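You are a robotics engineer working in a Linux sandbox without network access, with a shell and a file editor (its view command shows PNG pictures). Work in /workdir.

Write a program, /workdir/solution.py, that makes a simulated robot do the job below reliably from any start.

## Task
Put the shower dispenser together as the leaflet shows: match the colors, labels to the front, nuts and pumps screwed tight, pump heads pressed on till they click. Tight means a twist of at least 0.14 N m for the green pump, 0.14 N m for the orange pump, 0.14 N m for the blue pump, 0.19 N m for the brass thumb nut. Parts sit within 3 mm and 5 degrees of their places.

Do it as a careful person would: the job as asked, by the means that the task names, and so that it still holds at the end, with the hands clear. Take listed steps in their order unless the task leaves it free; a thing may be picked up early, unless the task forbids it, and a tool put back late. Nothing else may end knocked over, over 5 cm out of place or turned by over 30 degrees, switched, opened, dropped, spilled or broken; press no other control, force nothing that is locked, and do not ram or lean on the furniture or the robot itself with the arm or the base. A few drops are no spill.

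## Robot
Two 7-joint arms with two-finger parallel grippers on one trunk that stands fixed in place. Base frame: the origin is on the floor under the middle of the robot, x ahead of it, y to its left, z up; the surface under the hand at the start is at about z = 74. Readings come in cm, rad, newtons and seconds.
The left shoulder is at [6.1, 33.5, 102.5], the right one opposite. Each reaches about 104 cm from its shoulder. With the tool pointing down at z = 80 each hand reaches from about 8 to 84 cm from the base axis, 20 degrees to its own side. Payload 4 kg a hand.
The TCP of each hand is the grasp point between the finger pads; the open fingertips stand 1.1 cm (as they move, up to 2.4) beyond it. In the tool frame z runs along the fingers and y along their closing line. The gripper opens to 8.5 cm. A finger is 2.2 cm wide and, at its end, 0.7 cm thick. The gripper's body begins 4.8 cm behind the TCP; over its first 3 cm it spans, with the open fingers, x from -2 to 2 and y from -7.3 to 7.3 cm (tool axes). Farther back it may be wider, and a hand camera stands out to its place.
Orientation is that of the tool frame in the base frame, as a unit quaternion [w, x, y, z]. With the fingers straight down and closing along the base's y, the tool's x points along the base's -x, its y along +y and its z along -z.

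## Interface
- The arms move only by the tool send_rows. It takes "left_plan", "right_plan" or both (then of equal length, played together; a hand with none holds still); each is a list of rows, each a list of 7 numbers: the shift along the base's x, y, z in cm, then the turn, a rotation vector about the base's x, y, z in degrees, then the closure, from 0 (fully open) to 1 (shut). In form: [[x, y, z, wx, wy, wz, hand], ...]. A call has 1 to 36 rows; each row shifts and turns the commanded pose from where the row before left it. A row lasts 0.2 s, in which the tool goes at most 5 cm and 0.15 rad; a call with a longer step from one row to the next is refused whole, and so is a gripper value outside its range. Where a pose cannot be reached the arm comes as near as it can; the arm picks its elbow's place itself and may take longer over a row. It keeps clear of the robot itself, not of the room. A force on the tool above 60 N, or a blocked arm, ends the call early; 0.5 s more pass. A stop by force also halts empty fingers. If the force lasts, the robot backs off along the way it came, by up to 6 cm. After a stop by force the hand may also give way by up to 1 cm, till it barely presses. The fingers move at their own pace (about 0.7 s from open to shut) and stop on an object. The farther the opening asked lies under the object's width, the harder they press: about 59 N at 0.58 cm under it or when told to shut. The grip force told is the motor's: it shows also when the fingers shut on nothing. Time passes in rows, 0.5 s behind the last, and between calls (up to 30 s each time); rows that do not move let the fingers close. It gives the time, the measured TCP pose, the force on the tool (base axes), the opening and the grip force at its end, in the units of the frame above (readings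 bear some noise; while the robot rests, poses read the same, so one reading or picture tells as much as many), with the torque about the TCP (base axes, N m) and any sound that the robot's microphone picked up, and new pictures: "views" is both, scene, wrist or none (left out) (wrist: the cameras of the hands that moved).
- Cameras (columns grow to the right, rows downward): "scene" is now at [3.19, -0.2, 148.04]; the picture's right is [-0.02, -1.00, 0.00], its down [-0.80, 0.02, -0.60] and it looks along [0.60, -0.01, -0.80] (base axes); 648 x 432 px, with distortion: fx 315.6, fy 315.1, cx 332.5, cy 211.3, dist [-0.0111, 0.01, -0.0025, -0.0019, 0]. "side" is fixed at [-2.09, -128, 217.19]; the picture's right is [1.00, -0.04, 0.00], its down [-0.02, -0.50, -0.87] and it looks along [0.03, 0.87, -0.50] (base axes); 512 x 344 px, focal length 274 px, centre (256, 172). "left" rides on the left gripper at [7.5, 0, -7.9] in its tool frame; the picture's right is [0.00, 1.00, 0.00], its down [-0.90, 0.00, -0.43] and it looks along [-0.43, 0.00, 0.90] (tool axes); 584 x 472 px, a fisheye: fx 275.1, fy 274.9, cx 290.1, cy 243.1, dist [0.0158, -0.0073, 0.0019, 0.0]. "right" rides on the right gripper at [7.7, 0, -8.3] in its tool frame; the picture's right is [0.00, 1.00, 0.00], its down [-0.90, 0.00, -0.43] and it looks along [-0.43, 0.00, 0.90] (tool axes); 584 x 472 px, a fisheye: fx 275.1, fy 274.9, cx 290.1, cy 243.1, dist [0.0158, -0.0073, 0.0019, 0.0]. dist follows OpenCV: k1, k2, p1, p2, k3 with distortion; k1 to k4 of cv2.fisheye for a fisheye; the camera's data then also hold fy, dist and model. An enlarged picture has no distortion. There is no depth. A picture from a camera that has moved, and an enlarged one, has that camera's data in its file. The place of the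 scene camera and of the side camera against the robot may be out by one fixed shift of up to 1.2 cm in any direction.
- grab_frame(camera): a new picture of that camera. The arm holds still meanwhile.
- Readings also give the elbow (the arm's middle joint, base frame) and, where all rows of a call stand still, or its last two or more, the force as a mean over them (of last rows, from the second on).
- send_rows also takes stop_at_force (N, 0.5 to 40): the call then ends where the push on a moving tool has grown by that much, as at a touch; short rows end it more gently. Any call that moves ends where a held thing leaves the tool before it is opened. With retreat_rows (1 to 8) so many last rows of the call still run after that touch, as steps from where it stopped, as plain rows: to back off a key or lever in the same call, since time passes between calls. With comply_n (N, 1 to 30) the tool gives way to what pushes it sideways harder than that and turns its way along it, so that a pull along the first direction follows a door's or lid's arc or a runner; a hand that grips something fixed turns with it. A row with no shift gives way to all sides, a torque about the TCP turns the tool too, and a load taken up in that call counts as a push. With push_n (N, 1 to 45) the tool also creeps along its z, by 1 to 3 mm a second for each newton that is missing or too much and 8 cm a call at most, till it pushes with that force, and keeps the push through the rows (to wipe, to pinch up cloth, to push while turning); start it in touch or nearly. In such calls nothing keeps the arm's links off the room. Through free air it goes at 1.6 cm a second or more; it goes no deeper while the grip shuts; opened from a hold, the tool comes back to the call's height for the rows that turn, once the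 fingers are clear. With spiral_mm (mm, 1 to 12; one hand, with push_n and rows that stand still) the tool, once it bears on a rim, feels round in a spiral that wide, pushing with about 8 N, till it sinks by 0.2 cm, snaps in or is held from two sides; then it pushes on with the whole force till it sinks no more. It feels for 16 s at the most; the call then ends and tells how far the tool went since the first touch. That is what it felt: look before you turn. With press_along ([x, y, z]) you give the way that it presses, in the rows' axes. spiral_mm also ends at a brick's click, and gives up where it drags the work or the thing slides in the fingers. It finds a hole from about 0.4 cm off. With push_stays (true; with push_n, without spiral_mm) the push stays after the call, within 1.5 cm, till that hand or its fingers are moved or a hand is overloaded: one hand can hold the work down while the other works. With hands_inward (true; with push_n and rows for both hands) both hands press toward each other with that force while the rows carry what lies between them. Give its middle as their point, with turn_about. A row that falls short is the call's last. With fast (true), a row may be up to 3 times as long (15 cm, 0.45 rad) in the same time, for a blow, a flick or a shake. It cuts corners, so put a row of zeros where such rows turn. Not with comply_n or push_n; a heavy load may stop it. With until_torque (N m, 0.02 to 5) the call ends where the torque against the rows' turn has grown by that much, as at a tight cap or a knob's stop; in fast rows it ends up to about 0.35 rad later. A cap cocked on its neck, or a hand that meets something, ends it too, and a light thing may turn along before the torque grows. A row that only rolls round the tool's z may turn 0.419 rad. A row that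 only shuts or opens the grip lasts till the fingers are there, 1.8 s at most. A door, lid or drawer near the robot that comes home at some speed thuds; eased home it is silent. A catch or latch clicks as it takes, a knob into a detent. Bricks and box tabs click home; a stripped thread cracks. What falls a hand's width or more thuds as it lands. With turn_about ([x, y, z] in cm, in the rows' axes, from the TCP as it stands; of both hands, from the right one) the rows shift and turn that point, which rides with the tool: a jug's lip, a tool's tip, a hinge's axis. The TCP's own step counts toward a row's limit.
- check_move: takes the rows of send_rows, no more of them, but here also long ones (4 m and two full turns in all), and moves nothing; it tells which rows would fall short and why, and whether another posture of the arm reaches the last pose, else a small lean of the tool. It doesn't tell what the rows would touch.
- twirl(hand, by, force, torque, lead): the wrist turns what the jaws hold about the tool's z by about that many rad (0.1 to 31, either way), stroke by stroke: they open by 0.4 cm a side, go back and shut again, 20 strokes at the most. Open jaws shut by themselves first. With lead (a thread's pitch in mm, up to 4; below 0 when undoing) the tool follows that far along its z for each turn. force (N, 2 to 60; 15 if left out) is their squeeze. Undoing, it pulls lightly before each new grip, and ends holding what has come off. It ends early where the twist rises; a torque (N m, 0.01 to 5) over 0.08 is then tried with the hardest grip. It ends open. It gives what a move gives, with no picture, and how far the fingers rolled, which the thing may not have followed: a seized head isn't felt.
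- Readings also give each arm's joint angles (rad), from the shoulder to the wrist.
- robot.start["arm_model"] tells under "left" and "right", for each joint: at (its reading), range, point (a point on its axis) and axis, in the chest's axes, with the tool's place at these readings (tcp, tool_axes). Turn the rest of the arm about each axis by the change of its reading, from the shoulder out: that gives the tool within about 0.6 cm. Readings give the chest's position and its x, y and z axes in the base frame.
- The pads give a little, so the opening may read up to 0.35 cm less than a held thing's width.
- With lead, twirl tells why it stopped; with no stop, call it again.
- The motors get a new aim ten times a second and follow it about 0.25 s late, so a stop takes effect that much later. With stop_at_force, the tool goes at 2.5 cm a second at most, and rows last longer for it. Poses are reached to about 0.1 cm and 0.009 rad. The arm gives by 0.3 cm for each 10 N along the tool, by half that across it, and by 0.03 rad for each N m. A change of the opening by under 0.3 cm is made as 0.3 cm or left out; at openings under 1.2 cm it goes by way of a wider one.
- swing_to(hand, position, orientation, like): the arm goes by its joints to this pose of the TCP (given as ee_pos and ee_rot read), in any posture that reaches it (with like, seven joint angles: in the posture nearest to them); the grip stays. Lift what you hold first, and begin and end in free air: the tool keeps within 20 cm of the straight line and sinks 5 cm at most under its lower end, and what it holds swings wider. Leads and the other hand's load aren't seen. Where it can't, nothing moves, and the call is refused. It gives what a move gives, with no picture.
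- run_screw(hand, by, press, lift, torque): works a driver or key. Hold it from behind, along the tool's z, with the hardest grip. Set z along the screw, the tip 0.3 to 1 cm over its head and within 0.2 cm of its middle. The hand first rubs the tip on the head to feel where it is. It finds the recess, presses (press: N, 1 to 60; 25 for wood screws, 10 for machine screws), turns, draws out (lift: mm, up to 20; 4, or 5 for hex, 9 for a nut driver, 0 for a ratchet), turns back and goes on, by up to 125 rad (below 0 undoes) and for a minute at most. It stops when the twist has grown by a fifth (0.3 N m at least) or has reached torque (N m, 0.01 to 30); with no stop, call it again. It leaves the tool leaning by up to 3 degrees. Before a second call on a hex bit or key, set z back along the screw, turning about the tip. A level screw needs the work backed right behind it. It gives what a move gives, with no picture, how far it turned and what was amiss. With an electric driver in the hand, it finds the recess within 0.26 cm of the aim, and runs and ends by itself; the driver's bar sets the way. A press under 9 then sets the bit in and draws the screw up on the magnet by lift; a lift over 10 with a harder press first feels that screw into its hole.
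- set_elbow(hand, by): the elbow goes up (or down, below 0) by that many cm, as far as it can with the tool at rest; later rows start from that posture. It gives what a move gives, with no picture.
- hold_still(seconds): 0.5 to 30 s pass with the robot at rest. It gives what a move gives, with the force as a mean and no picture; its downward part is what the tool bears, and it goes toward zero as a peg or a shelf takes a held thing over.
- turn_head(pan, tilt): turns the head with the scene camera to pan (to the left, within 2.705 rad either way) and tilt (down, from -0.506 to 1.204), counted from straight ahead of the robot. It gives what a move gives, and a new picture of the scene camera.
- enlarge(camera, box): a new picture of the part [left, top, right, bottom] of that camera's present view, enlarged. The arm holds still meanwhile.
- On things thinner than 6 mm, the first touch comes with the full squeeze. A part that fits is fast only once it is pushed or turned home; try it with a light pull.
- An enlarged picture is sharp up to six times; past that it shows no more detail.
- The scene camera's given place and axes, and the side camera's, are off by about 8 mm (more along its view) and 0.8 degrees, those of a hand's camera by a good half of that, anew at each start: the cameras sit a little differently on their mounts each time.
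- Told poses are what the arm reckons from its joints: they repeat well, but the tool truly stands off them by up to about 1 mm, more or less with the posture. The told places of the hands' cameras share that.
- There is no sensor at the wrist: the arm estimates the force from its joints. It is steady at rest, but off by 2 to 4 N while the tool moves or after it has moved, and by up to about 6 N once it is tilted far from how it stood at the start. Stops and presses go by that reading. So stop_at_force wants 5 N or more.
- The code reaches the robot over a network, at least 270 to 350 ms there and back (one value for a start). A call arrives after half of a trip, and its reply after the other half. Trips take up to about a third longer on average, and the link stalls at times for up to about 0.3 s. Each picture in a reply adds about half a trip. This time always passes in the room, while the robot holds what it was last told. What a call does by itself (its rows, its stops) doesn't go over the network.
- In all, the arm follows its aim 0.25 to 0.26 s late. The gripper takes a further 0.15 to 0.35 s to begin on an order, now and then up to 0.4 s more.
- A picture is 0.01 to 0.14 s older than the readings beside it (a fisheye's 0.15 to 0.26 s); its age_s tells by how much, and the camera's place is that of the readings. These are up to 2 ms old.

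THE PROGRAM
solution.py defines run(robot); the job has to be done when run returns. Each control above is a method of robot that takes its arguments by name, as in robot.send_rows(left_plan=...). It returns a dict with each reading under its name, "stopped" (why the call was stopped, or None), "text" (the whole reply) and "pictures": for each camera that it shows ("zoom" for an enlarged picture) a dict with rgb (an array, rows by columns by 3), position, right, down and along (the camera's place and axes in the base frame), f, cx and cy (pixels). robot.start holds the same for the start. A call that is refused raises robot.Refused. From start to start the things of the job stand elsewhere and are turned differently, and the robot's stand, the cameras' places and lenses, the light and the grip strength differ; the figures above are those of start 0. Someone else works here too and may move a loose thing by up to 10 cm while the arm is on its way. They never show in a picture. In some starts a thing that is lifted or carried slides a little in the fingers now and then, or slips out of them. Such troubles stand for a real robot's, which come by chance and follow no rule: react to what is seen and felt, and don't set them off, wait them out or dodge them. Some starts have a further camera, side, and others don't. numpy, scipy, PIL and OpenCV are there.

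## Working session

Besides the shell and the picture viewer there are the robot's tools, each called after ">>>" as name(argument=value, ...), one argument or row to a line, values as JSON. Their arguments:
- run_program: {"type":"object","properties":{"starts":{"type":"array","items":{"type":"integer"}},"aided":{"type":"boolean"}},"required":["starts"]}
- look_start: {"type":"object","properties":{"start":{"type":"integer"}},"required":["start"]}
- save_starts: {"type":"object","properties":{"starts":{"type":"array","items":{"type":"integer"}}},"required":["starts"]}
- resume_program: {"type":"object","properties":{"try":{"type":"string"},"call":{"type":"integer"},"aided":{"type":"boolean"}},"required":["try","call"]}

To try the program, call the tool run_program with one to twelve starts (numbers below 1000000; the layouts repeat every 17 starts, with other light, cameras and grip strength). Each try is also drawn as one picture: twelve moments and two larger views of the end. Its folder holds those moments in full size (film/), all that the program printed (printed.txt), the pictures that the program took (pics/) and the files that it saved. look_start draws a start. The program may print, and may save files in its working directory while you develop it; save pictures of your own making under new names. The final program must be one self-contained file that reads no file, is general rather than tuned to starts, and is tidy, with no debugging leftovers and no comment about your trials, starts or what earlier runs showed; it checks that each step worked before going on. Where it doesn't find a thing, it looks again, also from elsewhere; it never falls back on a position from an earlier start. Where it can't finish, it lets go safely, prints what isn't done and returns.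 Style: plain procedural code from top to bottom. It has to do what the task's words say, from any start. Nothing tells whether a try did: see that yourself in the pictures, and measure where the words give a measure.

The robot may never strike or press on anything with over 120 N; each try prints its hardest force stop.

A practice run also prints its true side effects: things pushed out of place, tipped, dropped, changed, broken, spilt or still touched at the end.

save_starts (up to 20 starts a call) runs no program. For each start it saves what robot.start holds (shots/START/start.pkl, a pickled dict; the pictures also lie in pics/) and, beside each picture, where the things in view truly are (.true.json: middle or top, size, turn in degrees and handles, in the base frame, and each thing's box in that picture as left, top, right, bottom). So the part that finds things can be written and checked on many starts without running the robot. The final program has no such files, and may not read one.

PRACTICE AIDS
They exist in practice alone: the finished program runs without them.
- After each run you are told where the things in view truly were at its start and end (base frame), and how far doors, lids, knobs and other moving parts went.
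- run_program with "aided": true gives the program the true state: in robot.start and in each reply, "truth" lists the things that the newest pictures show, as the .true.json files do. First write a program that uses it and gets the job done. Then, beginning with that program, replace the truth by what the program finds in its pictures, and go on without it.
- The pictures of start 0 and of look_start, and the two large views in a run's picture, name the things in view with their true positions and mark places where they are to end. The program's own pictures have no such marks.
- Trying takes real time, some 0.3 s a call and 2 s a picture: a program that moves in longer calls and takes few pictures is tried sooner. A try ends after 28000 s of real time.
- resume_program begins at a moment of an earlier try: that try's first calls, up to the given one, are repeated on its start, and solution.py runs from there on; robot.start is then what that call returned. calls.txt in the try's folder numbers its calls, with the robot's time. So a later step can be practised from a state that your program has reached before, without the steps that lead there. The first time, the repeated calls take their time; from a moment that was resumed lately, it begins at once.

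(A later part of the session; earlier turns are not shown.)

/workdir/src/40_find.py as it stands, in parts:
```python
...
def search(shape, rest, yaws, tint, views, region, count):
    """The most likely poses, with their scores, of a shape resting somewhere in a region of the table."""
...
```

```bash
cd /workdir; cat > sl.py <<'E'
import sys,re
f,a,b=sys.argv[1],sys.argv[2],int(sys.argv[3]); L=open(f'/workdir/runs/{f}/log.txt').read().split('\n')
k=[i for i,l in enumerate(L) if re.search(a,l)][int(sys.argv[4]) if len(sys.argv)>4 else 0]
for l in L[k:k+b]:
    if l.startswith('  look') or 'enlarge' in l or l.startswith('SURVEY'): continue
    l=re.sub(r" j \[.*?\]","",l) if '-j' not in sys.argv else l
    l=re.sub(r" real \d+","",l).replace("'stop_at_force'","saf").replace("send_rows ","").replace("'","").replace(', 0.0','.').replace(', -0.0','.')
    print(l[:int(260)])
E
python3 sl.py 015_start47 "DOWN first nut" 48; python3 sl.py 015_start47 "DOWN green pump" 36
```

```text
DOWN first nut [-0.01.3.2]
  104 r {n: 1, sum: [0.0.....]} t 332.8 p [55.33, 2.8, 89.4] yaw -107.8 lean 0.7 F [-0.6, -1.5, 1.0] Tz -0.03 gap 3.88 0.0   
  105 r {n: 6, sum: [0.0., 5.0...]} t 334.8 p [55.33, 2.82, 94.41] yaw -107.8 lean 0.7 F [-1.6, -1.8, -1.4] Tz -0.1 gap 3.88 0.1   
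  106 r {n: 5, sum: [0.01.1, -1.77, -0.69, 0.27, -12.18]} t 336.8 p [55.37, 2.77, 92.62] yaw -119.9 lean 0.2 F [-1.5, -2.0, -0.3] Tz -0.01 gap 3.88 0.1   
  107 r {saf: 10, n: 3, sum: [-0.03.4.8, -0.11, 0.2, -0.1]} t 338.4 p [55.33, 2.82, 92.5] yaw -119.9 lean 0.5 F [-1.3, -2.2.] Tz 0.01 gap 3.88 0.1   
FIT look_at_seated first nut share [0.86] moved [-0.0..2] err [0.04.1.3] yaw -0.0 lean 0.2/0
  109 r {saf: 8, n: 4, sum: [0.01.1, -2.97, 0.45, 0.13, -0.1]} t 341.2 p [55.34, 2.85, 89.52] yaw -119.9 lean 0.1 F [-1.4, -0.9, -0.5] Tz -0.07 gap 3.88 0.0   
  110 twirl r {by: 31, force: 15, torque: 0.25, lead: 1.0} t 407.1 p [55.31, 2.77, 89.42] yaw 40.2 lean 0.1 F [-0.7, -2.8, -0.1] Tz -0.08 gap 3.85 0.0   EXTRA {fingers rolled: 16.057, strokes: 6}
  111 r {n: 33, sum: [0.03.4, 3.14, -0.23.4, 199.76]} t 414.6 p [55.27, 2.82, 92.54] yaw -120.2 lean 0.5 F [-2.7, -1.7, -0.7] Tz 0.0 gap 3.85 0.0   
  112 r {saf: 10, n: 3, sum: [0.07.1.8, 0.28, 0.43, 0.16]} t 416.1 p [55.38, 2.79, 92.45] yaw -120.1 lean 0.3 F [-2.6, -0.9, -0.9] Tz 0.02 gap 3.85 0.2   
FIT look_at_seated first nut share [0.89] moved [-0.03., -0.17] err [0.01.1.5] yaw 0.0 lean 0.2/0
  114 r {saf: 8, n: 4, sum: [-0.07.2, -3.19, -0.26.2, 0.1]} t 419.1 p [55.3, 2.81, 89.3] yaw -119.6 lean 0.3 F [-1.8, -1.5, 0.6] Tz 0.08 gap 3.85 0.1   
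  115 twirl r {by: 31, force: 15, torque: 0.25, lead: 1.0} t 484.2 p [55.36, 2.82, 89.15] yaw 40.2 lean 0.5 F [-1.3, -1.5, -0.1] Tz -0.14 gap 3.85 0.1   EXTRA {fingers rolled: 16.057, strokes: 6}
  116 r {n: 33, sum: [-0.05.1, 3.4, 0.3, -0.99, 199.76]} t 491.7 p [55.35, 2.81, 92.56] yaw -120.3 lean 0.3 F [-1.2, -1.0, -0.5] Tz -0.19 gap 3.85 0.1   
  117 r {saf: 10, n: 3, sum: [-0.04., -0.42, 0.21, -0.14, 0.25]} t 493.3 p [55.35, 2.78, 92.06] yaw -119.7 lean 0.2 F [-1.3, -0.9.] Tz -0.04 gap 3.85 0.0   
FIT look_at_seated first nut share [0.89] moved [0.01.3, -0.11] err [0.03.2.] yaw 0.0 lean 0.1/0
  119 r {saf: 8, n: 4, sum: [-0.02., -3.06, -0.2, -0.11, -0.26]} t 496.3 p [55.29, 2.78, 89.05] yaw -120.3 lean 0.2 F [-1.0, -1.3.] Tz -0.12 gap 3.85 0.0   
  120 twirl r {by: 31, force: 15, torque: 0.25, lead: 1.0} t 527.3 p [55.4, 2.77, 88.97] yaw 150.5 lean 0.3 F [-2.7, -1.1, -0.5] Tz -0.2 gap 3.88 0.0  STOP the twist at the wrist rose to the torque asked for EXTRA {fingers rolled: 5.515, strokes: 4}
  121 r {n: 17, sum: [-0.07.1, 3.58, 0.15, 0.38, 89.54]} t 531.6 p [55.24, 2.76, 92.55] yaw -120.1 lean 0.2 F [-1.5, -0.8, -0.6] Tz -0.11 gap 3.88 0.0   
  122 r {saf: 10, n: 3, sum: [0.09.2, -0.6.4, 0.16, 0.1]} t 533.1 p [55.29, 2.8, 91.91] yaw -120.1 lean 0.2 F [-1.6, -1.0, 0.1] Tz -0.07 gap 3.88 0.1   
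FIT look_at_seated first nut share [0.91] moved [0.0.2.] err [0.03.1.2] yaw 0.0 lean 0.1/0
  124 r {saf: 8, n: 4, sum: [0.04.1, -2.99, 0.2, 0.11, 0.1]} t 536.2 p [55.37, 2.82, 88.96] yaw -120.2 lean 0.5 F [-1.4, -1.3, 0.6] Tz 0.07 gap 3.88 0.1   
  125 r {n: 4, sum: [0.0...., -8.0]} t 537.9 p [55.37, 2.79, 88.95] yaw -127.7 lean 0.4 F [-2.6, -2.5, -0.7] Tz -0.06 gap 3.88 0.0   
  126 r {n: 1, sum: [0.0.....]} t 539.5 p [55.34, 2.8, 88.95] yaw -127.6 lean 0.4 F [-3.6, -2.4, -0.2] Tz -0.1 gap 2.52 53.1   
  127 r {n: 3, sum: [0.0...., -1.2]} t 541.0 p [55.34, 2.8, 88.95] yaw -128.0 lean 0.3 F [-3.1, -3.1, 0.1] Tz 0.45 gap 2.52 53.2   
  128 r {n: 1, sum: [0.0.....]} t 542.5 p [55.34, 2.79, 88.95] yaw -129.2 lean 0.3 F [-2.6, -2.4, -0.5] Tz -0.06 gap 3.92 0.1   
INSTALL second nut
PLAN second nut right pitch 0.0 0.02 end [54.34, -19.6, 86.7] cost 2.66
  129 r {n: 13, sum: [-5.91, -43.46, 3.6, -0.24, -0.26, -50.82]} t 547.1 p [49.47, -40.74, 92.56] yaw -179.9 lean 0.3 F [-1.5, -1.1, -0.7] Tz -0.15 gap 3.92 0.1   
  130 r {saf: 10, n: 6, sum: [-0.04.7, -12.63., 0.34, -0.11]} t 553.5 p [49.39, -40.64, 79.98] yaw -179.9 lean 0.3 F [-1.1, -2.5, 0.4] Tz -0.12 gap 3.92 0.1   
FIT take second nut share [0.92] moved [-0.02.5.] err [0.01.2.] yaw 0.0 lean 0.0/0
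  132 r {saf: 8, n: 4, sum: [0.02.8, -3.28, -0.11, -0.23, -0.11]} t 556.5 p [49.39, -40.67, 76.65] yaw -179.9 lean 0.3 F [-1.4, -1.3, 0.6] Tz -0.04 gap 3.92 0.1   
  133 r {n: 1, sum: [0.0.....]} t 558.0 p [49.4, -40.69, 76.7] yaw -179.9 lean 0.3 F [-1.6, -1.3, 0.9] Tz -0.05 gap 2.55 53.1   
  134 r {n: 16, sum: [4.94, 21.09, 16.15.1.2, 57.31]} t 562.2 p [54.41, -19.61, 92.81] yaw -122.8 lean 0.1 F [-2.7, -1.3, -0.5] Tz -0.16 gap 2.55 53.0   
  135 r {saf: 10, n: 3, sum: [-0.07.1, -0.21, 0.37, -0.13, 0.19]} t 563.7 p [54.28, -19.6, 92.58] yaw -122.8 lean 0.3 F [-2.3, -1.1, 0.1] Tz -0.17 gap 2.55 52.5   
LOAD second nut share [0.97] moved [0.02.1.1.1.3.] err [-0.0.2.1] yaw 0.0 lean 0.1/0
FIT set_down holder share [0.86] moved [0.07.6.] err [0.11.4.1] yaw 0.1 lean 0.0/0
  137 r {saf: 8, n: 4, sum: [0.04.4, -2.2.2, -0.12, -0.16]} t 566.5 p [54.36, -19.62, 90.37] yaw -122.8 lean 0.6 F [-1.2, -1.4, -0.8] Tz 0.14 gap 2.55 52.6   
  138 r {saf: 7, n: 10, sum: [-0.04.6, -2.59.2, 0.29, -0.15]} t 569.0 p [54.28, -19.58, 89.38] yaw -122.8 lean 0.3 F [-1.4, -2.0, 0.2] Tz -0.04 gap 2.52 52.8  STOP stopped in row 7 (right hand): the force on the tool changed by as much as was asked; the comman
DOWN second nut [-0.04.3.]
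  139 r {n: 1, sum: [0.0.....]} t 570.4 p [54.28, -19.57, 89.38] yaw -122.8 lean 0.3 F [-1.0, -1.8.] Tz -0.02 gap 3.92 0.0   
  140 r {n: 6, sum: [0.0., 5.0...]} t 572.5 p [54.26, -19.53, 94.38] yaw -122.8 lean 0.3 F [0.3, -1.5, -0.8] Tz -0.2 gap 3.92 0.1   
DOWN green pump [-0.01.2.2]
  184 r {n: 1, sum: [0.0.....]} t 819.0 p [55.17, -2.21, 90.02] yaw -107.7 lean 0.2 F [-1.1, -1.9, 0.1] Tz -0.02 gap 4.67 0.0   
  185 r {n: 6, sum: [0.0., 5.0...]} t 821.0 p [55.19, -2.23, 95.02] yaw -107.7 lean 0.2 F [-1.8, -1.5, -0.8] Tz -0.16 gap 4.67 0.0   
  186 r {n: 5, sum: [-0.01.1, 0.85, -0.12, 0.2, -12.34]} t 823.0 p [55.14, -2.28, 95.91] yaw -120.1 lean 0.3 F [-1.8, -2.2, -0.2] Tz -0.2 gap 4.67 0.1   
  187 r {saf: 10, n: 3, sum: [0.04.6, -0.14, -0.3, -0.17, 0.1]} t 824.5 p [55.24, -2.18, 95.72] yaw -120.0 lean 0.4 F [-1.9, -2.2, 0.3] Tz -0.05 gap 4.67 0.1   
FIT look_at_seated green pump share [0.93] moved [-0.01.1.2] err [-0.03.2.3] yaw 0.0 lean 0.1/0
  189 r {saf: 8, n: 5, sum: [-0.07.4, -5.58, 0.27, -0.24.]} t 828.5 p [55.14, -2.21, 90.07] yaw -120.0 lean 0.3 F [-0.4, -1.7, 0.1] Tz -0.15 gap 4.67 0.0   
  190 twirl r {by: 31, force: 15, torque: 0.2, lead: 3.2} t 895.5 p [55.07, -2.14, 89.51] yaw 30.0 lean 0.1 F [-1.3, -1.5, 0.1] Tz -0.07 gap 4.67 0.1   EXTRA {fingers rolled: 16.232, strokes: 6}
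  191 r {n: 35, sum: [0.1.8, 5.82.6, 0.23, 209.98]} t 903.5 p [55.06, -2.13, 95.29] yaw -120.1 lean 0.2 F [-1.5, -1.3, -0.8] Tz -0.09 gap 4.67 0.1   
  192 r {saf: 10, n: 3, sum: [0.11.9.6, 0.16.4, 0.1]} t 905.0 p [55.19, -2.26, 95.27] yaw -120.1 lean 0.4 F [-0.9, -1.1, -0.8] Tz -0.04 gap 4.67 0.1   
FIT look_at_seated green pump share [0.96] moved [-0.06.2, -0.16] err [0.01.1, 0.11] yaw 0.0 lean 0.1/0
  194 r {saf: 8, n: 5, sum: [-0.08.7, -5.85, -0.41.3, 0.1]} t 909.1 p [55.11, -2.18, 89.34] yaw -120.2 lean 0.2 F [-0.8, -2.1, -0.4] Tz -0.02 gap 4.67 0.0   
  195 twirl r {by: 31, force: 15, torque: 0.2, lead: 3.2} t 926.9 p [55.05, -2.21, 89.26] yaw 147.5 lean 0.4 F [-1.1, -1.8, 0.4] Tz -0.11 gap 4.67 0.1  STOP the twist at the wrist rose to the torque asked for EXTRA {fingers rolled: 2.147, strokes: 3}
  196 r {n: 18, sum: [0.06.2, 5.82, 0.52, -0.1, 92.52]} t 931.4 p [55.08, -2.24, 95.1] yaw -119.9 lean 0.1 F [-0.6, -1.8, -1.6] Tz -0.09 gap 4.67 0.0   
  197 r {saf: 10, n: 3, sum: [0.03.5, -0.11.6, 0.1, -0.1]} t 933.0 p [55.1, -2.18, 94.97] yaw -119.9 lean 0.1 F [-0.7, -1.8, -1.2] Tz -0.03 gap 4.67 0.0   
FIT look_at_seated green pump share [0.94] moved [0.02.1.6] err [0.03.9.7] yaw 0.0 lean 0.2/0
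  199 r {saf: 8, n: 5, sum: [0.03.3, -5.7.6, 0.1, -0.1]} t 937.0 p [55.1, -2.24, 89.24] yaw -119.9 lean 0.5 F [-2.0, -1.0, -0.6] Tz 0.0 gap 4.67 0.0   
  200 r {n: 4, sum: [0.0...., -8.0]} t 938.8 p [55.13, -2.25, 89.32] yaw -128.3 lean 0.3 F [-1.3, -1.5.] Tz -0.12 gap 4.67 0.1   
  201 r {n: 1, sum: [0.0.....]} t 940.5 p [55.12, -2.23, 89.34] yaw -128.3 lean 0.3 F [-1.5, -1.4, 0.2] Tz -0.11 gap 3.15 52.9   
  202 r {n: 3, sum: [0.0...., -1.2]} t 942.0 p [55.12, -2.23, 89.34] yaw -129.3 lean 0.3 F [-1.1, -0.8, 0.1] Tz -0.07 gap 3.15 52.6   
  203 r {n: 3, sum: [0.0...., -1.2]} t 943.7 p [55.12, -2.21, 89.35] yaw -130.2 lean 0.4 F [-1.5, -0.6, 0.1] Tz 0.01 gap 3.15 53.0   
  204 r {n: 3, sum: [0.0...., -1.2]} t 945.2 p [55.13, -2.19, 89.33] yaw -130.7 lean 0.4 F [-2.0, -0.6, -0.3] Tz 0.42 gap 3.15 53.0   
  205 r {n: 1, sum: [0.0.....]} t 946.5 p [55.13, -2.19, 89.34] yaw -131.7 lean 0.4 F [-2.1, -1.3, -0.2] Tz 0.1 gap 4.72 0.0   
INSTALL orange pump
PLAN orange pump right pitch 0.0 0.0 end [54.86, -8.45, 87.36] cost 3.45
  206 r {n: 25, sum: [11.19, -36.42, 5.68, -0.64.8, -138.3]} t 953.1 p [66.27, -38.53, 94.93] yaw 89.8 lean 0.3 F [-0.7, -0.6, -0.5] Tz -0.13 gap 4.72 0.0   
  207 r {saf: 10, n: 3, sum: [0.05.8, -2.44.8, -0.24, 0.17]} t 955.4 p [66.3, -38.65, 92.54] yaw 89.8 lean 0.3 F [-1.9, -1.9, -0.6] Tz -0.02 gap 4.72 0.1   
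FIT take orange pump share [0.97] moved [0.03.2.1] err [0.05.3.2] yaw -0.0 lean 0.0/0
  209 r {saf: 8, n: 5, sum: [0.05.2, -5.85.8, -0.24, 0.17]} t 959.6 p [66.38, -38.55, 86.71] yaw 90.4 lean 0.3 F [-1.9, -1.8, 0.5] Tz -0.01 gap 4.72 0.1   
  210 r {n: 1, sum: [0.0.....]} t 961.8 p [66.4, -38.57, 86.69] yaw 90.3 lean 0.3 F [-2.3, -1.7, 0.5] Tz -0.03 gap 3.2 53.0   
  211 r {n: 29, sum: [-11.58, 30.07, 16.29, -0.42, 0.32, 146.75]} t 968.5 p [54.7, -8.44, 102.93] yaw -123.1 lean 0.4 F [-1.5, -2.5, -0.5] Tz -0.08 gap 3.2 52.7   
  212 r {saf: 10, n: 3, sum: [0.12.6, -2.87, -0.36.6, 0.2]} t 971.0 p [54.84, -8.55, 100.08] yaw -123.0 lean 0.3 F [-0.8, -2.4, -0.5] Tz 0.0 gap 3.2 53.0   
```

```bash
cd /workdir; cat > sl.py <<'E'
import sys,re
f,a,b=sys.argv[1],sys.argv[2],int(sys.argv[3]); L=open(f'/workdir/runs/{f}/log.txt').read().split('\n')
k=[i for i,l in enumerate(L) if re.search(a,l)][int(sys.argv[4]) if len(sys.argv)>4 else 0]
for l in L[k:k+b]:
    if l.startswith('  look') or 'enlarge' in l or l.startswith('SURVEY'): continue
    l=re.sub(r" j \[.*?\]","",l) if '-j' not in sys.argv else l
    l=re.sub(r" real \d+","",l).replace("'stop_at_force'","saf").replace("send_rows ","").replace("'","").replace(', ',' ')
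    l=re.sub(r"sum: \[(.*?)\]",lambda m:'d['+' '.join(f'{float(x):.1f}'.replace('-0.0','0').replace('0.0','0') if abs(float(x))<10 else f'{float(x):.0f}' for x in m.group(1).split())+']',l)
    l=re.sub(r"STOP stopped in row (\d+) \(\w+ hand\): the force on the tool changed.*",r"TOUCH row \1",l)
    print(l[:230].strip())
E
grep -E "twirl|TROUBLE|INSTALL|EXAMINE|PLAN.*nut|heard" runs/015_start35/log.txt | sed -E 's/ j \[[^]]*\]//; s/\{.by.*lead.: [0-9.]+\}//; s/ F \[[^]]*\]//; s/send_rows . \{[^}]*\}//' | cut -c1-220
```

```text
INSTALL green bottle
INSTALL orange bottle
INSTALL blue bottle
INSTALL bar
INSTALL first nut
PLAN first nut right pitch 0.0 0.01 end [64.61, 1.64, 86.62] cost 2.82
TROUBLE the first nut slipped out of the right hand
INSTALL first nut
EXAMINE first nut ['0:1.70', '90:1.66', '180:1.77'] [45.64, -33.22, 75.43] err [-0.16, 0.08, -0.03] lean 180.0/180
PLAN first nut right pitch 55.0 35.0 end [44.61, -36.54, 75.24] cost 2.7
EXAMINE first nut ['0:1.69', '90:2.18', '180:1.79'] [44.6, -36.72, 74.89] err [-0.22, 0.18, -0.3] lean 89.8/90
PLAN first nut right pitch 28.0 61.84 end [44.0, 12.0, 74.0] cost 22.72
PLAN first nut right pitch 0.0 0.0 end [44.6, 12.72, 75.24] cost 0.01
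EXAMINE first nut ['0:1.75', '90:2.01', '180:1.85'] [44.82, 12.85, 75.14] err [-0.11, -0.14, -0.06] lean 90.1/90
PLAN first nut left pitch 55.0 35.05 end [44.0, 18.0, 74.0] cost 2.15
EXAMINE first nut ['0:2.20', '90:1.62', '180:1.96'] [44.2, 17.96, 73.87] err [0.0, 0.06, -0.13] yaw 0.0 lean 0.0/0
PLAN first nut left pitch 0.0 0.0 end [64.43, 1.64, 86.55] cost 2.81
  191 twirl l  t 661.1 real 363 p [64.52, 1.5, 89.34] yaw -14.6 lean 0.4 Tz 0.22 gap 3.88 0.0   EXTRA {'fingers rolled': 15.708, 'strokes': 6}
  196 twirl l  t 736.0 real 406 p [64.51, 1.54, 89.06] yaw -15.4 lean 0.3 Tz 0.01 gap 3.88 0.0   EXTRA {'fingers rolled': 15.708, 'strokes': 6}
  201 twirl l  t 788.3 real 268 p [64.51, 1.52, 88.83] yaw 141.0 lean 0.4 Tz 0.03 gap 3.88 0.0  STOP the twist at the wrist rose to the torque asked for EXTRA {'fingers rolled': 6.51, 'strokes': 5}
  225 twirl l  t 834.4 real 84 p [64.51, 1.52, 88.85] yaw 138.1 lean 0.2 Tz 0.04 gap 3.8 0.1  STOP the twist at the wrist rose to the torque asked for EXTRA {'fingers rolled': 0.017, 'strokes': 2}
  249 twirl l  t 880.8 real 78 p [64.51, 1.49, 88.82] yaw 136.3 lean 0.4 Tz 0.07 gap 3.8 0.1  STOP the twist at the wrist rose to the torque asked for EXTRA {'fingers rolled': 0.017, 'strokes': 2}
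  273 twirl l  t 927.6 real 73 p [64.58, 1.45, 88.79] yaw 136.2 lean 0.1 Tz 0.11 gap 3.8 0.0  STOP the twist at the wrist rose to the torque asked for EXTRA {'fingers rolled': 0.017, 'strokes': 2}
  297 twirl l  t 974.2 real 66 p [64.48, 1.53, 88.81] yaw 135.4 lean 0.1 Tz 0.08 gap 3.8 0.1  STOP the twist at the wrist rose to the torque asked for EXTRA {'fingers rolled': 0.035, 'strokes': 2}
  321 twirl l  t 1020.5 real 64 p [64.51, 1.53, 88.88] yaw 135.6 lean 0.3 Tz 0.11 gap 3.8 0.0  STOP the twist at the wrist rose to the torque asked for EXTRA {'fingers rolled': 0.035, 'strokes': 2}
TROUBLE the first nut does not get tight
INSTALL first nut
  346 twirl l  t 1127.4 real 43 p [64.56, 1.49, 88.88] yaw 164.9 lean 0.3 Tz 0.17 gap 3.84 0.0  STOP the twist at the wrist rose to the torque asked for EXTRA {'fingers rolled': 0.0, 'strokes': 2}
  370 twirl l  t 1173.4 real 44 p [64.47, 1.51, 88.87] yaw 134.6 lean 0.3 Tz 0.05 gap 3.8 0.1  STOP the twist at the wrist rose to the torque asked for EXTRA {'fingers rolled': 0.035, 'strokes': 2}
  394 twirl l  t 1220.3 real 78 p [64.48, 1.54, 88.9] yaw 133.8 lean 0.1 Tz 0.13 gap 3.8 0.0  STOP the twist at the wrist rose to the torque asked for EXTRA {'fingers rolled': 0.035, 'strokes': 2}
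  418 twirl l  t 1267.2 real 80 p [64.48, 1.57, 88.89] yaw 133.2 lean 0.3 Tz 0.05 gap 3.8 0.1  STOP the twist at the wrist rose to the torque asked for EXTRA {'fingers rolled': 0.035, 'strokes': 2}
  442 twirl l  t 1313.9 real 60 p [64.52, 1.52, 88.9] yaw 133.8 lean 0.3 Tz 0.09 gap 3.8 0.1  STOP the twist at the wrist rose to the torque asked for EXTRA {'fingers rolled': 0.017, 'strokes': 2}
  466 twirl l  t 1361.0 real 112 p [64.47, 1.57, 88.89] yaw 134.5 lean 0.0 Tz 0.05 gap 3.8 0.0  STOP the twist at the wrist rose to the torque asked for EXTRA {'fingers rolled': 0.035, 'strokes': 2}
INSTALL second nut
PLAN second nut right pitch 0.0 0.01 end [43.12, -4.81, 86.5] cost 2.62
  493 twirl r  t 1479.1 real 540 p [42.98, -4.75, 89.36] yaw 4.6 lean 0.7 Tz -0.03 gap 3.88 0.1   EXTRA {'fingers rolled': 15.882, 'strokes': 6}
  498 twirl r  t 1554.4 real 416 p [42.95, -4.75, 89.14] yaw 5.0 lean 0.3 Tz -0.09 gap 3.88 0.0   EXTRA {'fingers rolled': 15.882, 'strokes': 6}
  503 twirl r  t 1598.7 real 164 p [42.93, -4.77, 89.1] yaw 57.5 lean 0.1 Tz -0.06 gap 3.88 0.0  STOP the twist at the wrist rose to the torque asked for EXTRA {'fingers rolled': 6.266, 'strokes': 4}
  527 twirl r  t 1648.8 real 64 p [43.08, -4.84, 89.01] yaw 163.4 lean 0.3 Tz 0.07 gap 3.8 0.1  STOP the twist at the wrist rose to the torque asked for EXTRA {'fingers rolled': 0.035, 'strokes': 2}
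INSTALL green pump
  556 twirl r  t 1766.1 real 323 p [59.51, 0.08, 89.41] yaw 35.3 lean 0.3 Tz 0.03 gap 4.76 0.0   EXTRA {'fingers rolled': 15.359, 'strokes': 6}
  561 twirl r  t 1805.5 real 149 p [59.77, 0.28, 89.2] yaw 174.4 lean 0.3 Tz -0.22 gap 4.72 0.0  STOP the twist at the wrist rose to the torque asked for EXTRA {'fingers rolled': 3.019, 'strokes': 4}
INSTALL orange pump
  590 twirl l  t 1933.7 real 311 p [53.81, -1.47, 89.39] yaw -45.2 lean 0.1 Tz 0.11 gap 4.76 0.1   EXTRA {'fingers rolled': 16.232, 'strokes': 6}
  595 twirl l  t 1964.7 real 70 p [53.83, -1.5, 89.29] yaw 74.1 lean 0.1 Tz 0.06 gap 4.76 0.1  STOP the twist at the wrist rose to the torque asked for EXTRA {'fingers rolled': 2.147, 'strokes': 3}
INSTALL blue pump
  625 twirl r  t 2094.3 real 253 p [47.66, -3.5, 89.54] yaw 14.8 lean 0.2 Tz -0.06 gap 4.76 0.0   EXTRA {'fingers rolled': 15.708, 'strokes': 6}
  630 twirl r  t 2125.2 real 79 p [47.64, -3.32, 89.32] yaw 74.4 lean 0.8 Tz -0.1 gap 4.76 0.0  STOP the twist at the wrist rose to the torque asked for EXTRA {'fingers rolled': 2.513, 'strokes': 3}
INSTALL green head
  661  t 2193.5 real 13 p [59.76, 0.08, 92.04] yaw 105.8 lean 1.4 Tz -0.06 gap 2.36 43.4   EXTRA {'heard': 'snap'}
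INSTALL orange head
EXAMINE orange head ['0:1.78', '85:1.55', '85:1.64', '180:1.68'] [55.4, -32.08, 73.94] err [-0.17, 0.16, -0.06] yaw 1.0 lean 0.0/0
  688  t 2262.9 real 14 p [53.74, -1.5, 91.78] yaw -90.8 lean 2.7 Tz 0.01 gap 2.32 43.9   EXTRA {'heard': 'snap'}
INSTALL blue head
  705  t 2304.9 real 15 p [47.94, -3.56, 92.1] yaw 106.7 lean 0.6 Tz 0.13 gap 2.36 43.4   EXTRA {'heard': 'snap'}
```

```bash
cd /workdir; python3 sl.py 015_start35 "^  201 " 30 | cut -c1-170; python3 - <<'E'
import re
for run in ('35','47'):
    cur=[]
    for l in open(f'/workdir/runs/015_start{run}/log.txt'):
        m=re.search(r"sum': \[0.0, 0.0, 0.0, -?0.0, -?0.0, (-8.0|-1.2|0.0)\].*Tz (\S+) gap (\S+)",l)
        if l.startswith('INSTALL'): job=l[8:-1]
        if m and (m.group(1)=='-8.0' or cur): cur.append(m.group(2))
        elif cur: print(run,job,' '.join(cur)); cur=[]
E
grep MOUNT runs/015_start*/log.txt
```

```text
201 twirl l {by: 31 force: 15 torque: 0.25 lead: 1.0} t 788.3 p [64.51 1.52 88.83] yaw 141.0 lean 0.4 F [0.7 1.7 0.0] Tz 0.03 gap 3.88 0.0  STOP the twist at the wrist ro
202 l {n: 7 d[0 0 3.7 0.2 0.3 24]} t 790.5 p [64.54 1.48 92.54] yaw 164.9 lean 0.1 F [-0.1 2.0 0.1] Tz 0.09 gap 3.88 0.1
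203 l {saf: 10 n: 3 d[0 0.1 -0.6 0 -0.1 0.1]} t 792.0 p [64.51 1.62 91.9] yaw 164.9 lean 0.1 F [0.5 0.9 -0.1] Tz 0.09 gap 3.88 0.1
FIT look_at_seated first nut share [0.87] moved [0.02 0.01 0.01] err [0.03 0.04 -0.02] yaw 0.0 lean 0.2/0
205 l {saf: 8 n: 4 d[0 -0.1 -3.0 0 -0.1 0.1]} t 794.7 p [64.5 1.47 88.87] yaw 164.9 lean 0.1 F [0.4 1.7 0.9] Tz 0.16 gap 3.88 0.1
206 l {n: 4 d[0 0 0 0 0 -8.0]} t 796.4 p [64.51 1.48 88.83] yaw 157.2 lean 0.4 F [0.3 1.4 -0.2] Tz 0.06 gap 3.88 0.0
207 l {n: 1 d[0 0 0 0 0 0]} t 798.0 p [64.52 1.5 88.85] yaw 157.2 lean 0.4 F [-0.3 1.4 0.6] Tz 0.01 gap 2.6 43.9
208 l {n: 3 d[0 0 0 0 0 -1.2]} t 799.4 p [64.52 1.5 88.85] yaw 156.5 lean 0.4 F [0.0 0.9 0.4] Tz 0.19 gap 2.6 43.8
209 l {n: 3 d[0 0 0 0 0 -1.2]} t 800.9 p [64.52 1.5 88.85] yaw 155.3 lean 0.4 F [-0.3 0.8 -0.4] Tz 0.14 gap 2.6 43.5
210 l {n: 3 d[0 0 0 0 0 -1.2]} t 802.3 p [64.52 1.5 88.85] yaw 154.0 lean 0.4 F [-0.1 0.6 0.3] Tz 0.16 gap 2.6 44.2
211 l {n: 3 d[0 0 0 0 0 -1.2]} t 803.7 p [64.52 1.5 88.85] yaw 152.6 lean 0.4 F [0.3 1.6 0.9] Tz 0.15 gap 2.56 43.8
212 l {n: 3 d[0 0 0 0 0 -1.2]} t 805.1 p [64.52 1.5 88.84] yaw 151.2 lean 0.4 F [0.0 1.2 0.6] Tz 0.11 gap 2.56 43.8
213 l {n: 3 d[0 0 0 0 0 -1.2]} t 806.6 p [64.52 1.5 88.84] yaw 150.2 lean 0.4 F [0.1 1.0 -0.7] Tz 0.09 gap 2.56 44.0
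214 l {n: 3 d[0 0 0 0 0 -1.2]} t 808.0 p [64.52 1.5 88.84] yaw 148.7 lean 0.4 F [0.6 1.4 0.4] Tz 0.11 gap 2.56 43.8
215 l {n: 3 d[0 0 0 0 0 -1.2]} t 809.5 p [64.52 1.5 88.84] yaw 147.7 lean 0.4 F [0.3 2.1 0.0] Tz 0.06 gap 2.56 44.2
216 l {n: 3 d[0 0 0 0 0 -1.2]} t 810.9 p [64.52 1.5 88.84] yaw 146.4 lean 0.4 F [0.0 -0.1 0.0] Tz 0.03 gap 2.52 44.2
217 l {n: 3 d[0 0 0 0 0 -1.2]} t 812.3 p [64.52 1.5 88.84] yaw 145.4 lean 0.4 F [0.4 0.7 -0.1] Tz 0.07 gap 2.52 43.6
218 l {n: 3 d[0 0 0 0 0 -1.2]} t 813.7 p [64.52 1.5 88.84] yaw 143.7 lean 0.4 F [0.9 1.6 0.2] Tz -0.03 gap 2.52 43.7
219 l {n: 3 d[0 0 0 0 0 -1.2]} t 815.2 p [64.52 1.5 88.84] yaw 142.9 lean 0.4 F [1.5 1.8 0.5] Tz 0.05 gap 2.48 43.8
220 l {n: 3 d[0 0 0 0 0 -1.2]} t 816.6 p [64.52 1.5 88.84] yaw 141.7 lean 0.4 F [0.5 1.4 -0.1] Tz 0.15 gap 2.48 43.6
221 l {n: 3 d[0 0 0 0 0 -1.2]} t 818.0 p [64.52 1.5 88.84] yaw 140.8 lean 0.4 F [0.5 2.0 0.9] Tz 0.18 gap 2.48 43.5
222 l {n: 3 d[0 0 0 0 0 -1.2]} t 819.5 p [64.52 1.5 88.84] yaw 139.7 lean 0.4 F [0.0 1.4 0.7] Tz 0.27 gap 2.48 43.9
223 l {n: 3 d[0 0 0 0 0 -1.2]} t 820.9 p [64.52 1.5 88.84] yaw 138.3 lean 0.4 F [-0.5 1.5 1.2] Tz 0.36 gap 2.48 43.4
224 l {n: 1 d[0 0 0 0 0 0]} t 822.5 p [64.52 1.51 88.84] yaw 137.7 lean 0.4 F [0.3 1.4 1.9] Tz 0.06 gap 3.88 0.0
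225 twirl l {by: 31 force: 15 torque: 0.25 lead: 1.0} t 834.4 p [64.51 1.52 88.85] yaw 138.1 lean 0.2 F [-0.6 1.3 0.1] Tz 0.04 gap 3.8 0.1  STOP the twist at the wrist ro
226 l {n: 7 d[0 0 3.7 0 0.2 27]} t 836.6 p [64.5 1.47 92.54] yaw 164.9 lean 0.3 F [0.8 2.1 0.3] Tz 0.11 gap 3.8 0.1
227 l {saf: 10 n: 3 d[0 0.1 -0.6 -0.2 0.1 0.1]} t 838.2 p [64.52 1.62 91.93] yaw 164.9 lean 0.4 F [-0.5 1.1 -0.5] Tz 0.19 gap 3.8 0.1
FIT look_at_seated first nut share [0.89] moved [-0.01 0.01 -0.03] err [0.01 0.04 -0.04] yaw -0.0 lean 0.2/0
35 first nut 0.06 0.01 0.19 0.14 0.16 0.15 0.11 0.09 0.11 0.06 0.03 0.07 -0.03 0.05 0.15 0.18 0.27 0.36 0.06
35 first nut 0.13 0.17 0.34 0.35 0.42 0.3 0.33 0.31 0.28 0.18 0.16 0.01 0.03 -0.08 -0.1 -0.07 0.13 0.24 0.03
35 first nut -0.01 -0.04 0.31 0.29 0.22 0.28 0.22 0.16 0.15 0.15 0.08 0.11 0.05 0.1 -0.02 -0.02 0.15 0.23 0.13
35 first nut 0.16 0.13 0.36 0.3 0.37 0.26 0.23 0.31 0.34 0.32 0.3 0.27 0.16 0.14 0.04 -0.07 0.11 0.14 0.04
35 first nut -0.03 -0.05 0.31 0.25 0.21 0.14 0.2 0.11 0.07 0.1 0.04 0.14 0.11 0.01 0.1 0.04 0.08 0.14 0.06
35 first nut 0.08 0.0 0.36 0.24 0.29 0.25 0.3 0.3 0.2 0.22 0.11 0.21 0.13 0.11 0.08 0.01 -0.01 0.07 0.01
35 first nut 0.15 0.2 0.47 0.43 0.37 0.43 0.34 0.35 0.25 0.23 0.26 0.2 0.1 0.15 0.1 0.03 0.06 0.11 0.09
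35 first nut 0.03 0.02 0.36 0.22 0.31 0.32 0.3 0.21 0.18 0.08 0.06 0.07 0.12 0.01 -0.01 0.06 -0.06 0.03 0.02
35 first nut 0.01 0.06 0.27 0.28 0.26 0.17 0.22 0.14 0.17 0.18 0.2 0.1 0.2 0.2 0.08 0.1 0.04 0.08 0.09
35 first nut 0.11 0.09 0.41 0.41 0.3 0.26 0.27 0.27 0.14 0.19 0.17 0.15 0.09 0.01 0.05 0.02 -0.01 -0.06 0.0
35 second nut 0.04 -0.04 0.39 0.04
35 second nut -0.07 -0.03 0.24 0.17 0.18 0.21 -0.06 -0.02 0.04 0.02 -0.02 -0.01 0.01 -0.08 -0.07 -0.09 -0.15 -0.11 -0.12
35 green pump -0.17 -0.15 0.05 0.15 0.05 0.04 0.2 -0.07
35 orange pump -0.07 -0.07 -0.01 0.04 0.31 0.03
35 blue pump 0.19 0.19 0.2 0.2 0.34 0.54 0.24
35 green head -0.01 -0.02 0.0 0.0 0.11 0.28 0.19 0.2 0.1 -0.02 0.09 0.12 0.31 -0.02
47 second nut -0.06 -0.1 0.45 -0.06
47 green pump -0.12 -0.19 0.02 0.0 -0.07 -0.1 0.04 -0.15 0.07 0.17 0.28 -0.02
47 orange pump -0.12 -0.11 -0.07 0.01 0.42 0.1
47 blue pump -0.1 -0.11 -0.13 -0.13 -0.11 0.29 -0.15
47 green head -0.05 -0.04 -0.07 -0.12 0.04 0.57 -0.16
runs/015_start35/log.txt:MOUNT [-0.51, -0.6, 0.29, -0.18, -0.16, -0.34] 0.86
runs/015_start35/log.txt:MOUNT [0.02, -0.07, 0.17, -0.45, -0.3, -0.04] 0.85
runs/015_start36/log.txt:MOUNT [0.31, -0.14, -0.74, -0.07, 0.21, -0.5] 0.81
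runs/015_start36/log.txt:MOUNT [-0.34, -0.0, 0.37, 0.06, -0.34, -0.03] 0.82
runs/015_start40/log.txt:MOUNT [-0.3, -0.04, 0.19, 0.21, -0.07, 0.05] 0.82
runs/015_start40/log.txt:MOUNT [0.46, -0.42, 0.28, -0.16, -0.23, 0.45] 0.84
runs/015_start47/log.txt:MOUNT [0.06, 0.44, -0.06, -0.43, 0.12, -0.1] 0.84
runs/015_start47/log.txt:MOUNT [0.11, -0.15, -0.42, 0.01, 0.35, -0.21] 0.83
```

```bash
cd /workdir; ls; ls runs | tail -20; wc -l src/*.py; cat build.sh src/build.sh 2>/dev/null
```

```text
__pycache__
aid.py
ba.py
build.sh
cal.pkl
cal2.pkl
chaos.py
d0_left.npy
d0_right.npy
d1.py
d1_right.npy
d2.py
d3.py
d4.py
d5.py
d6.py
d7.py
d8.py
d9.py
dev.py
f2.py
f3.py
fake.py
g.pkl
geo.py
hooks.py
lib0.py
log004.pkl
m1.py
m2.py
m3.py
m4.py
m5.py
m6.py
m7.py
m8.py
maps.py
mkplans.py
mont.py
noscrew.py
o1.txt
o2.txt
pics
plans.py
r1.py
r2.py
r3.py
r4.py
r5.py
runs
shots
sl.py
solution.py
src
src_old
start0
t1.py
t2.py
t3.py
t4.py
t5.py
t6.py
truthmount.pkl
007_start0
008_start0
009_start0
010_start17
010_start18
010_start25
010_start30
011_start30
012_start17
012_start18
012_start25
012_start30
013_start19
013_start20
013_start21
013_start22
015_start35
015_start36
015_start40
015_start47
  176 src/10_base.py
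  169 src/20_motion.py
   48 src/25_parts.py
  102 src/30_fit.py
   60 src/35_camera.py
  103 src/40_find.py
  380 src/50_world.py
  376 src/60_task.py
 1414 total
#!/bin/bash
cd /workdir; cat src/[1-6]*.py "$@" > solution.py; python3 -m py_compile solution.py && wc -l solution.py
```

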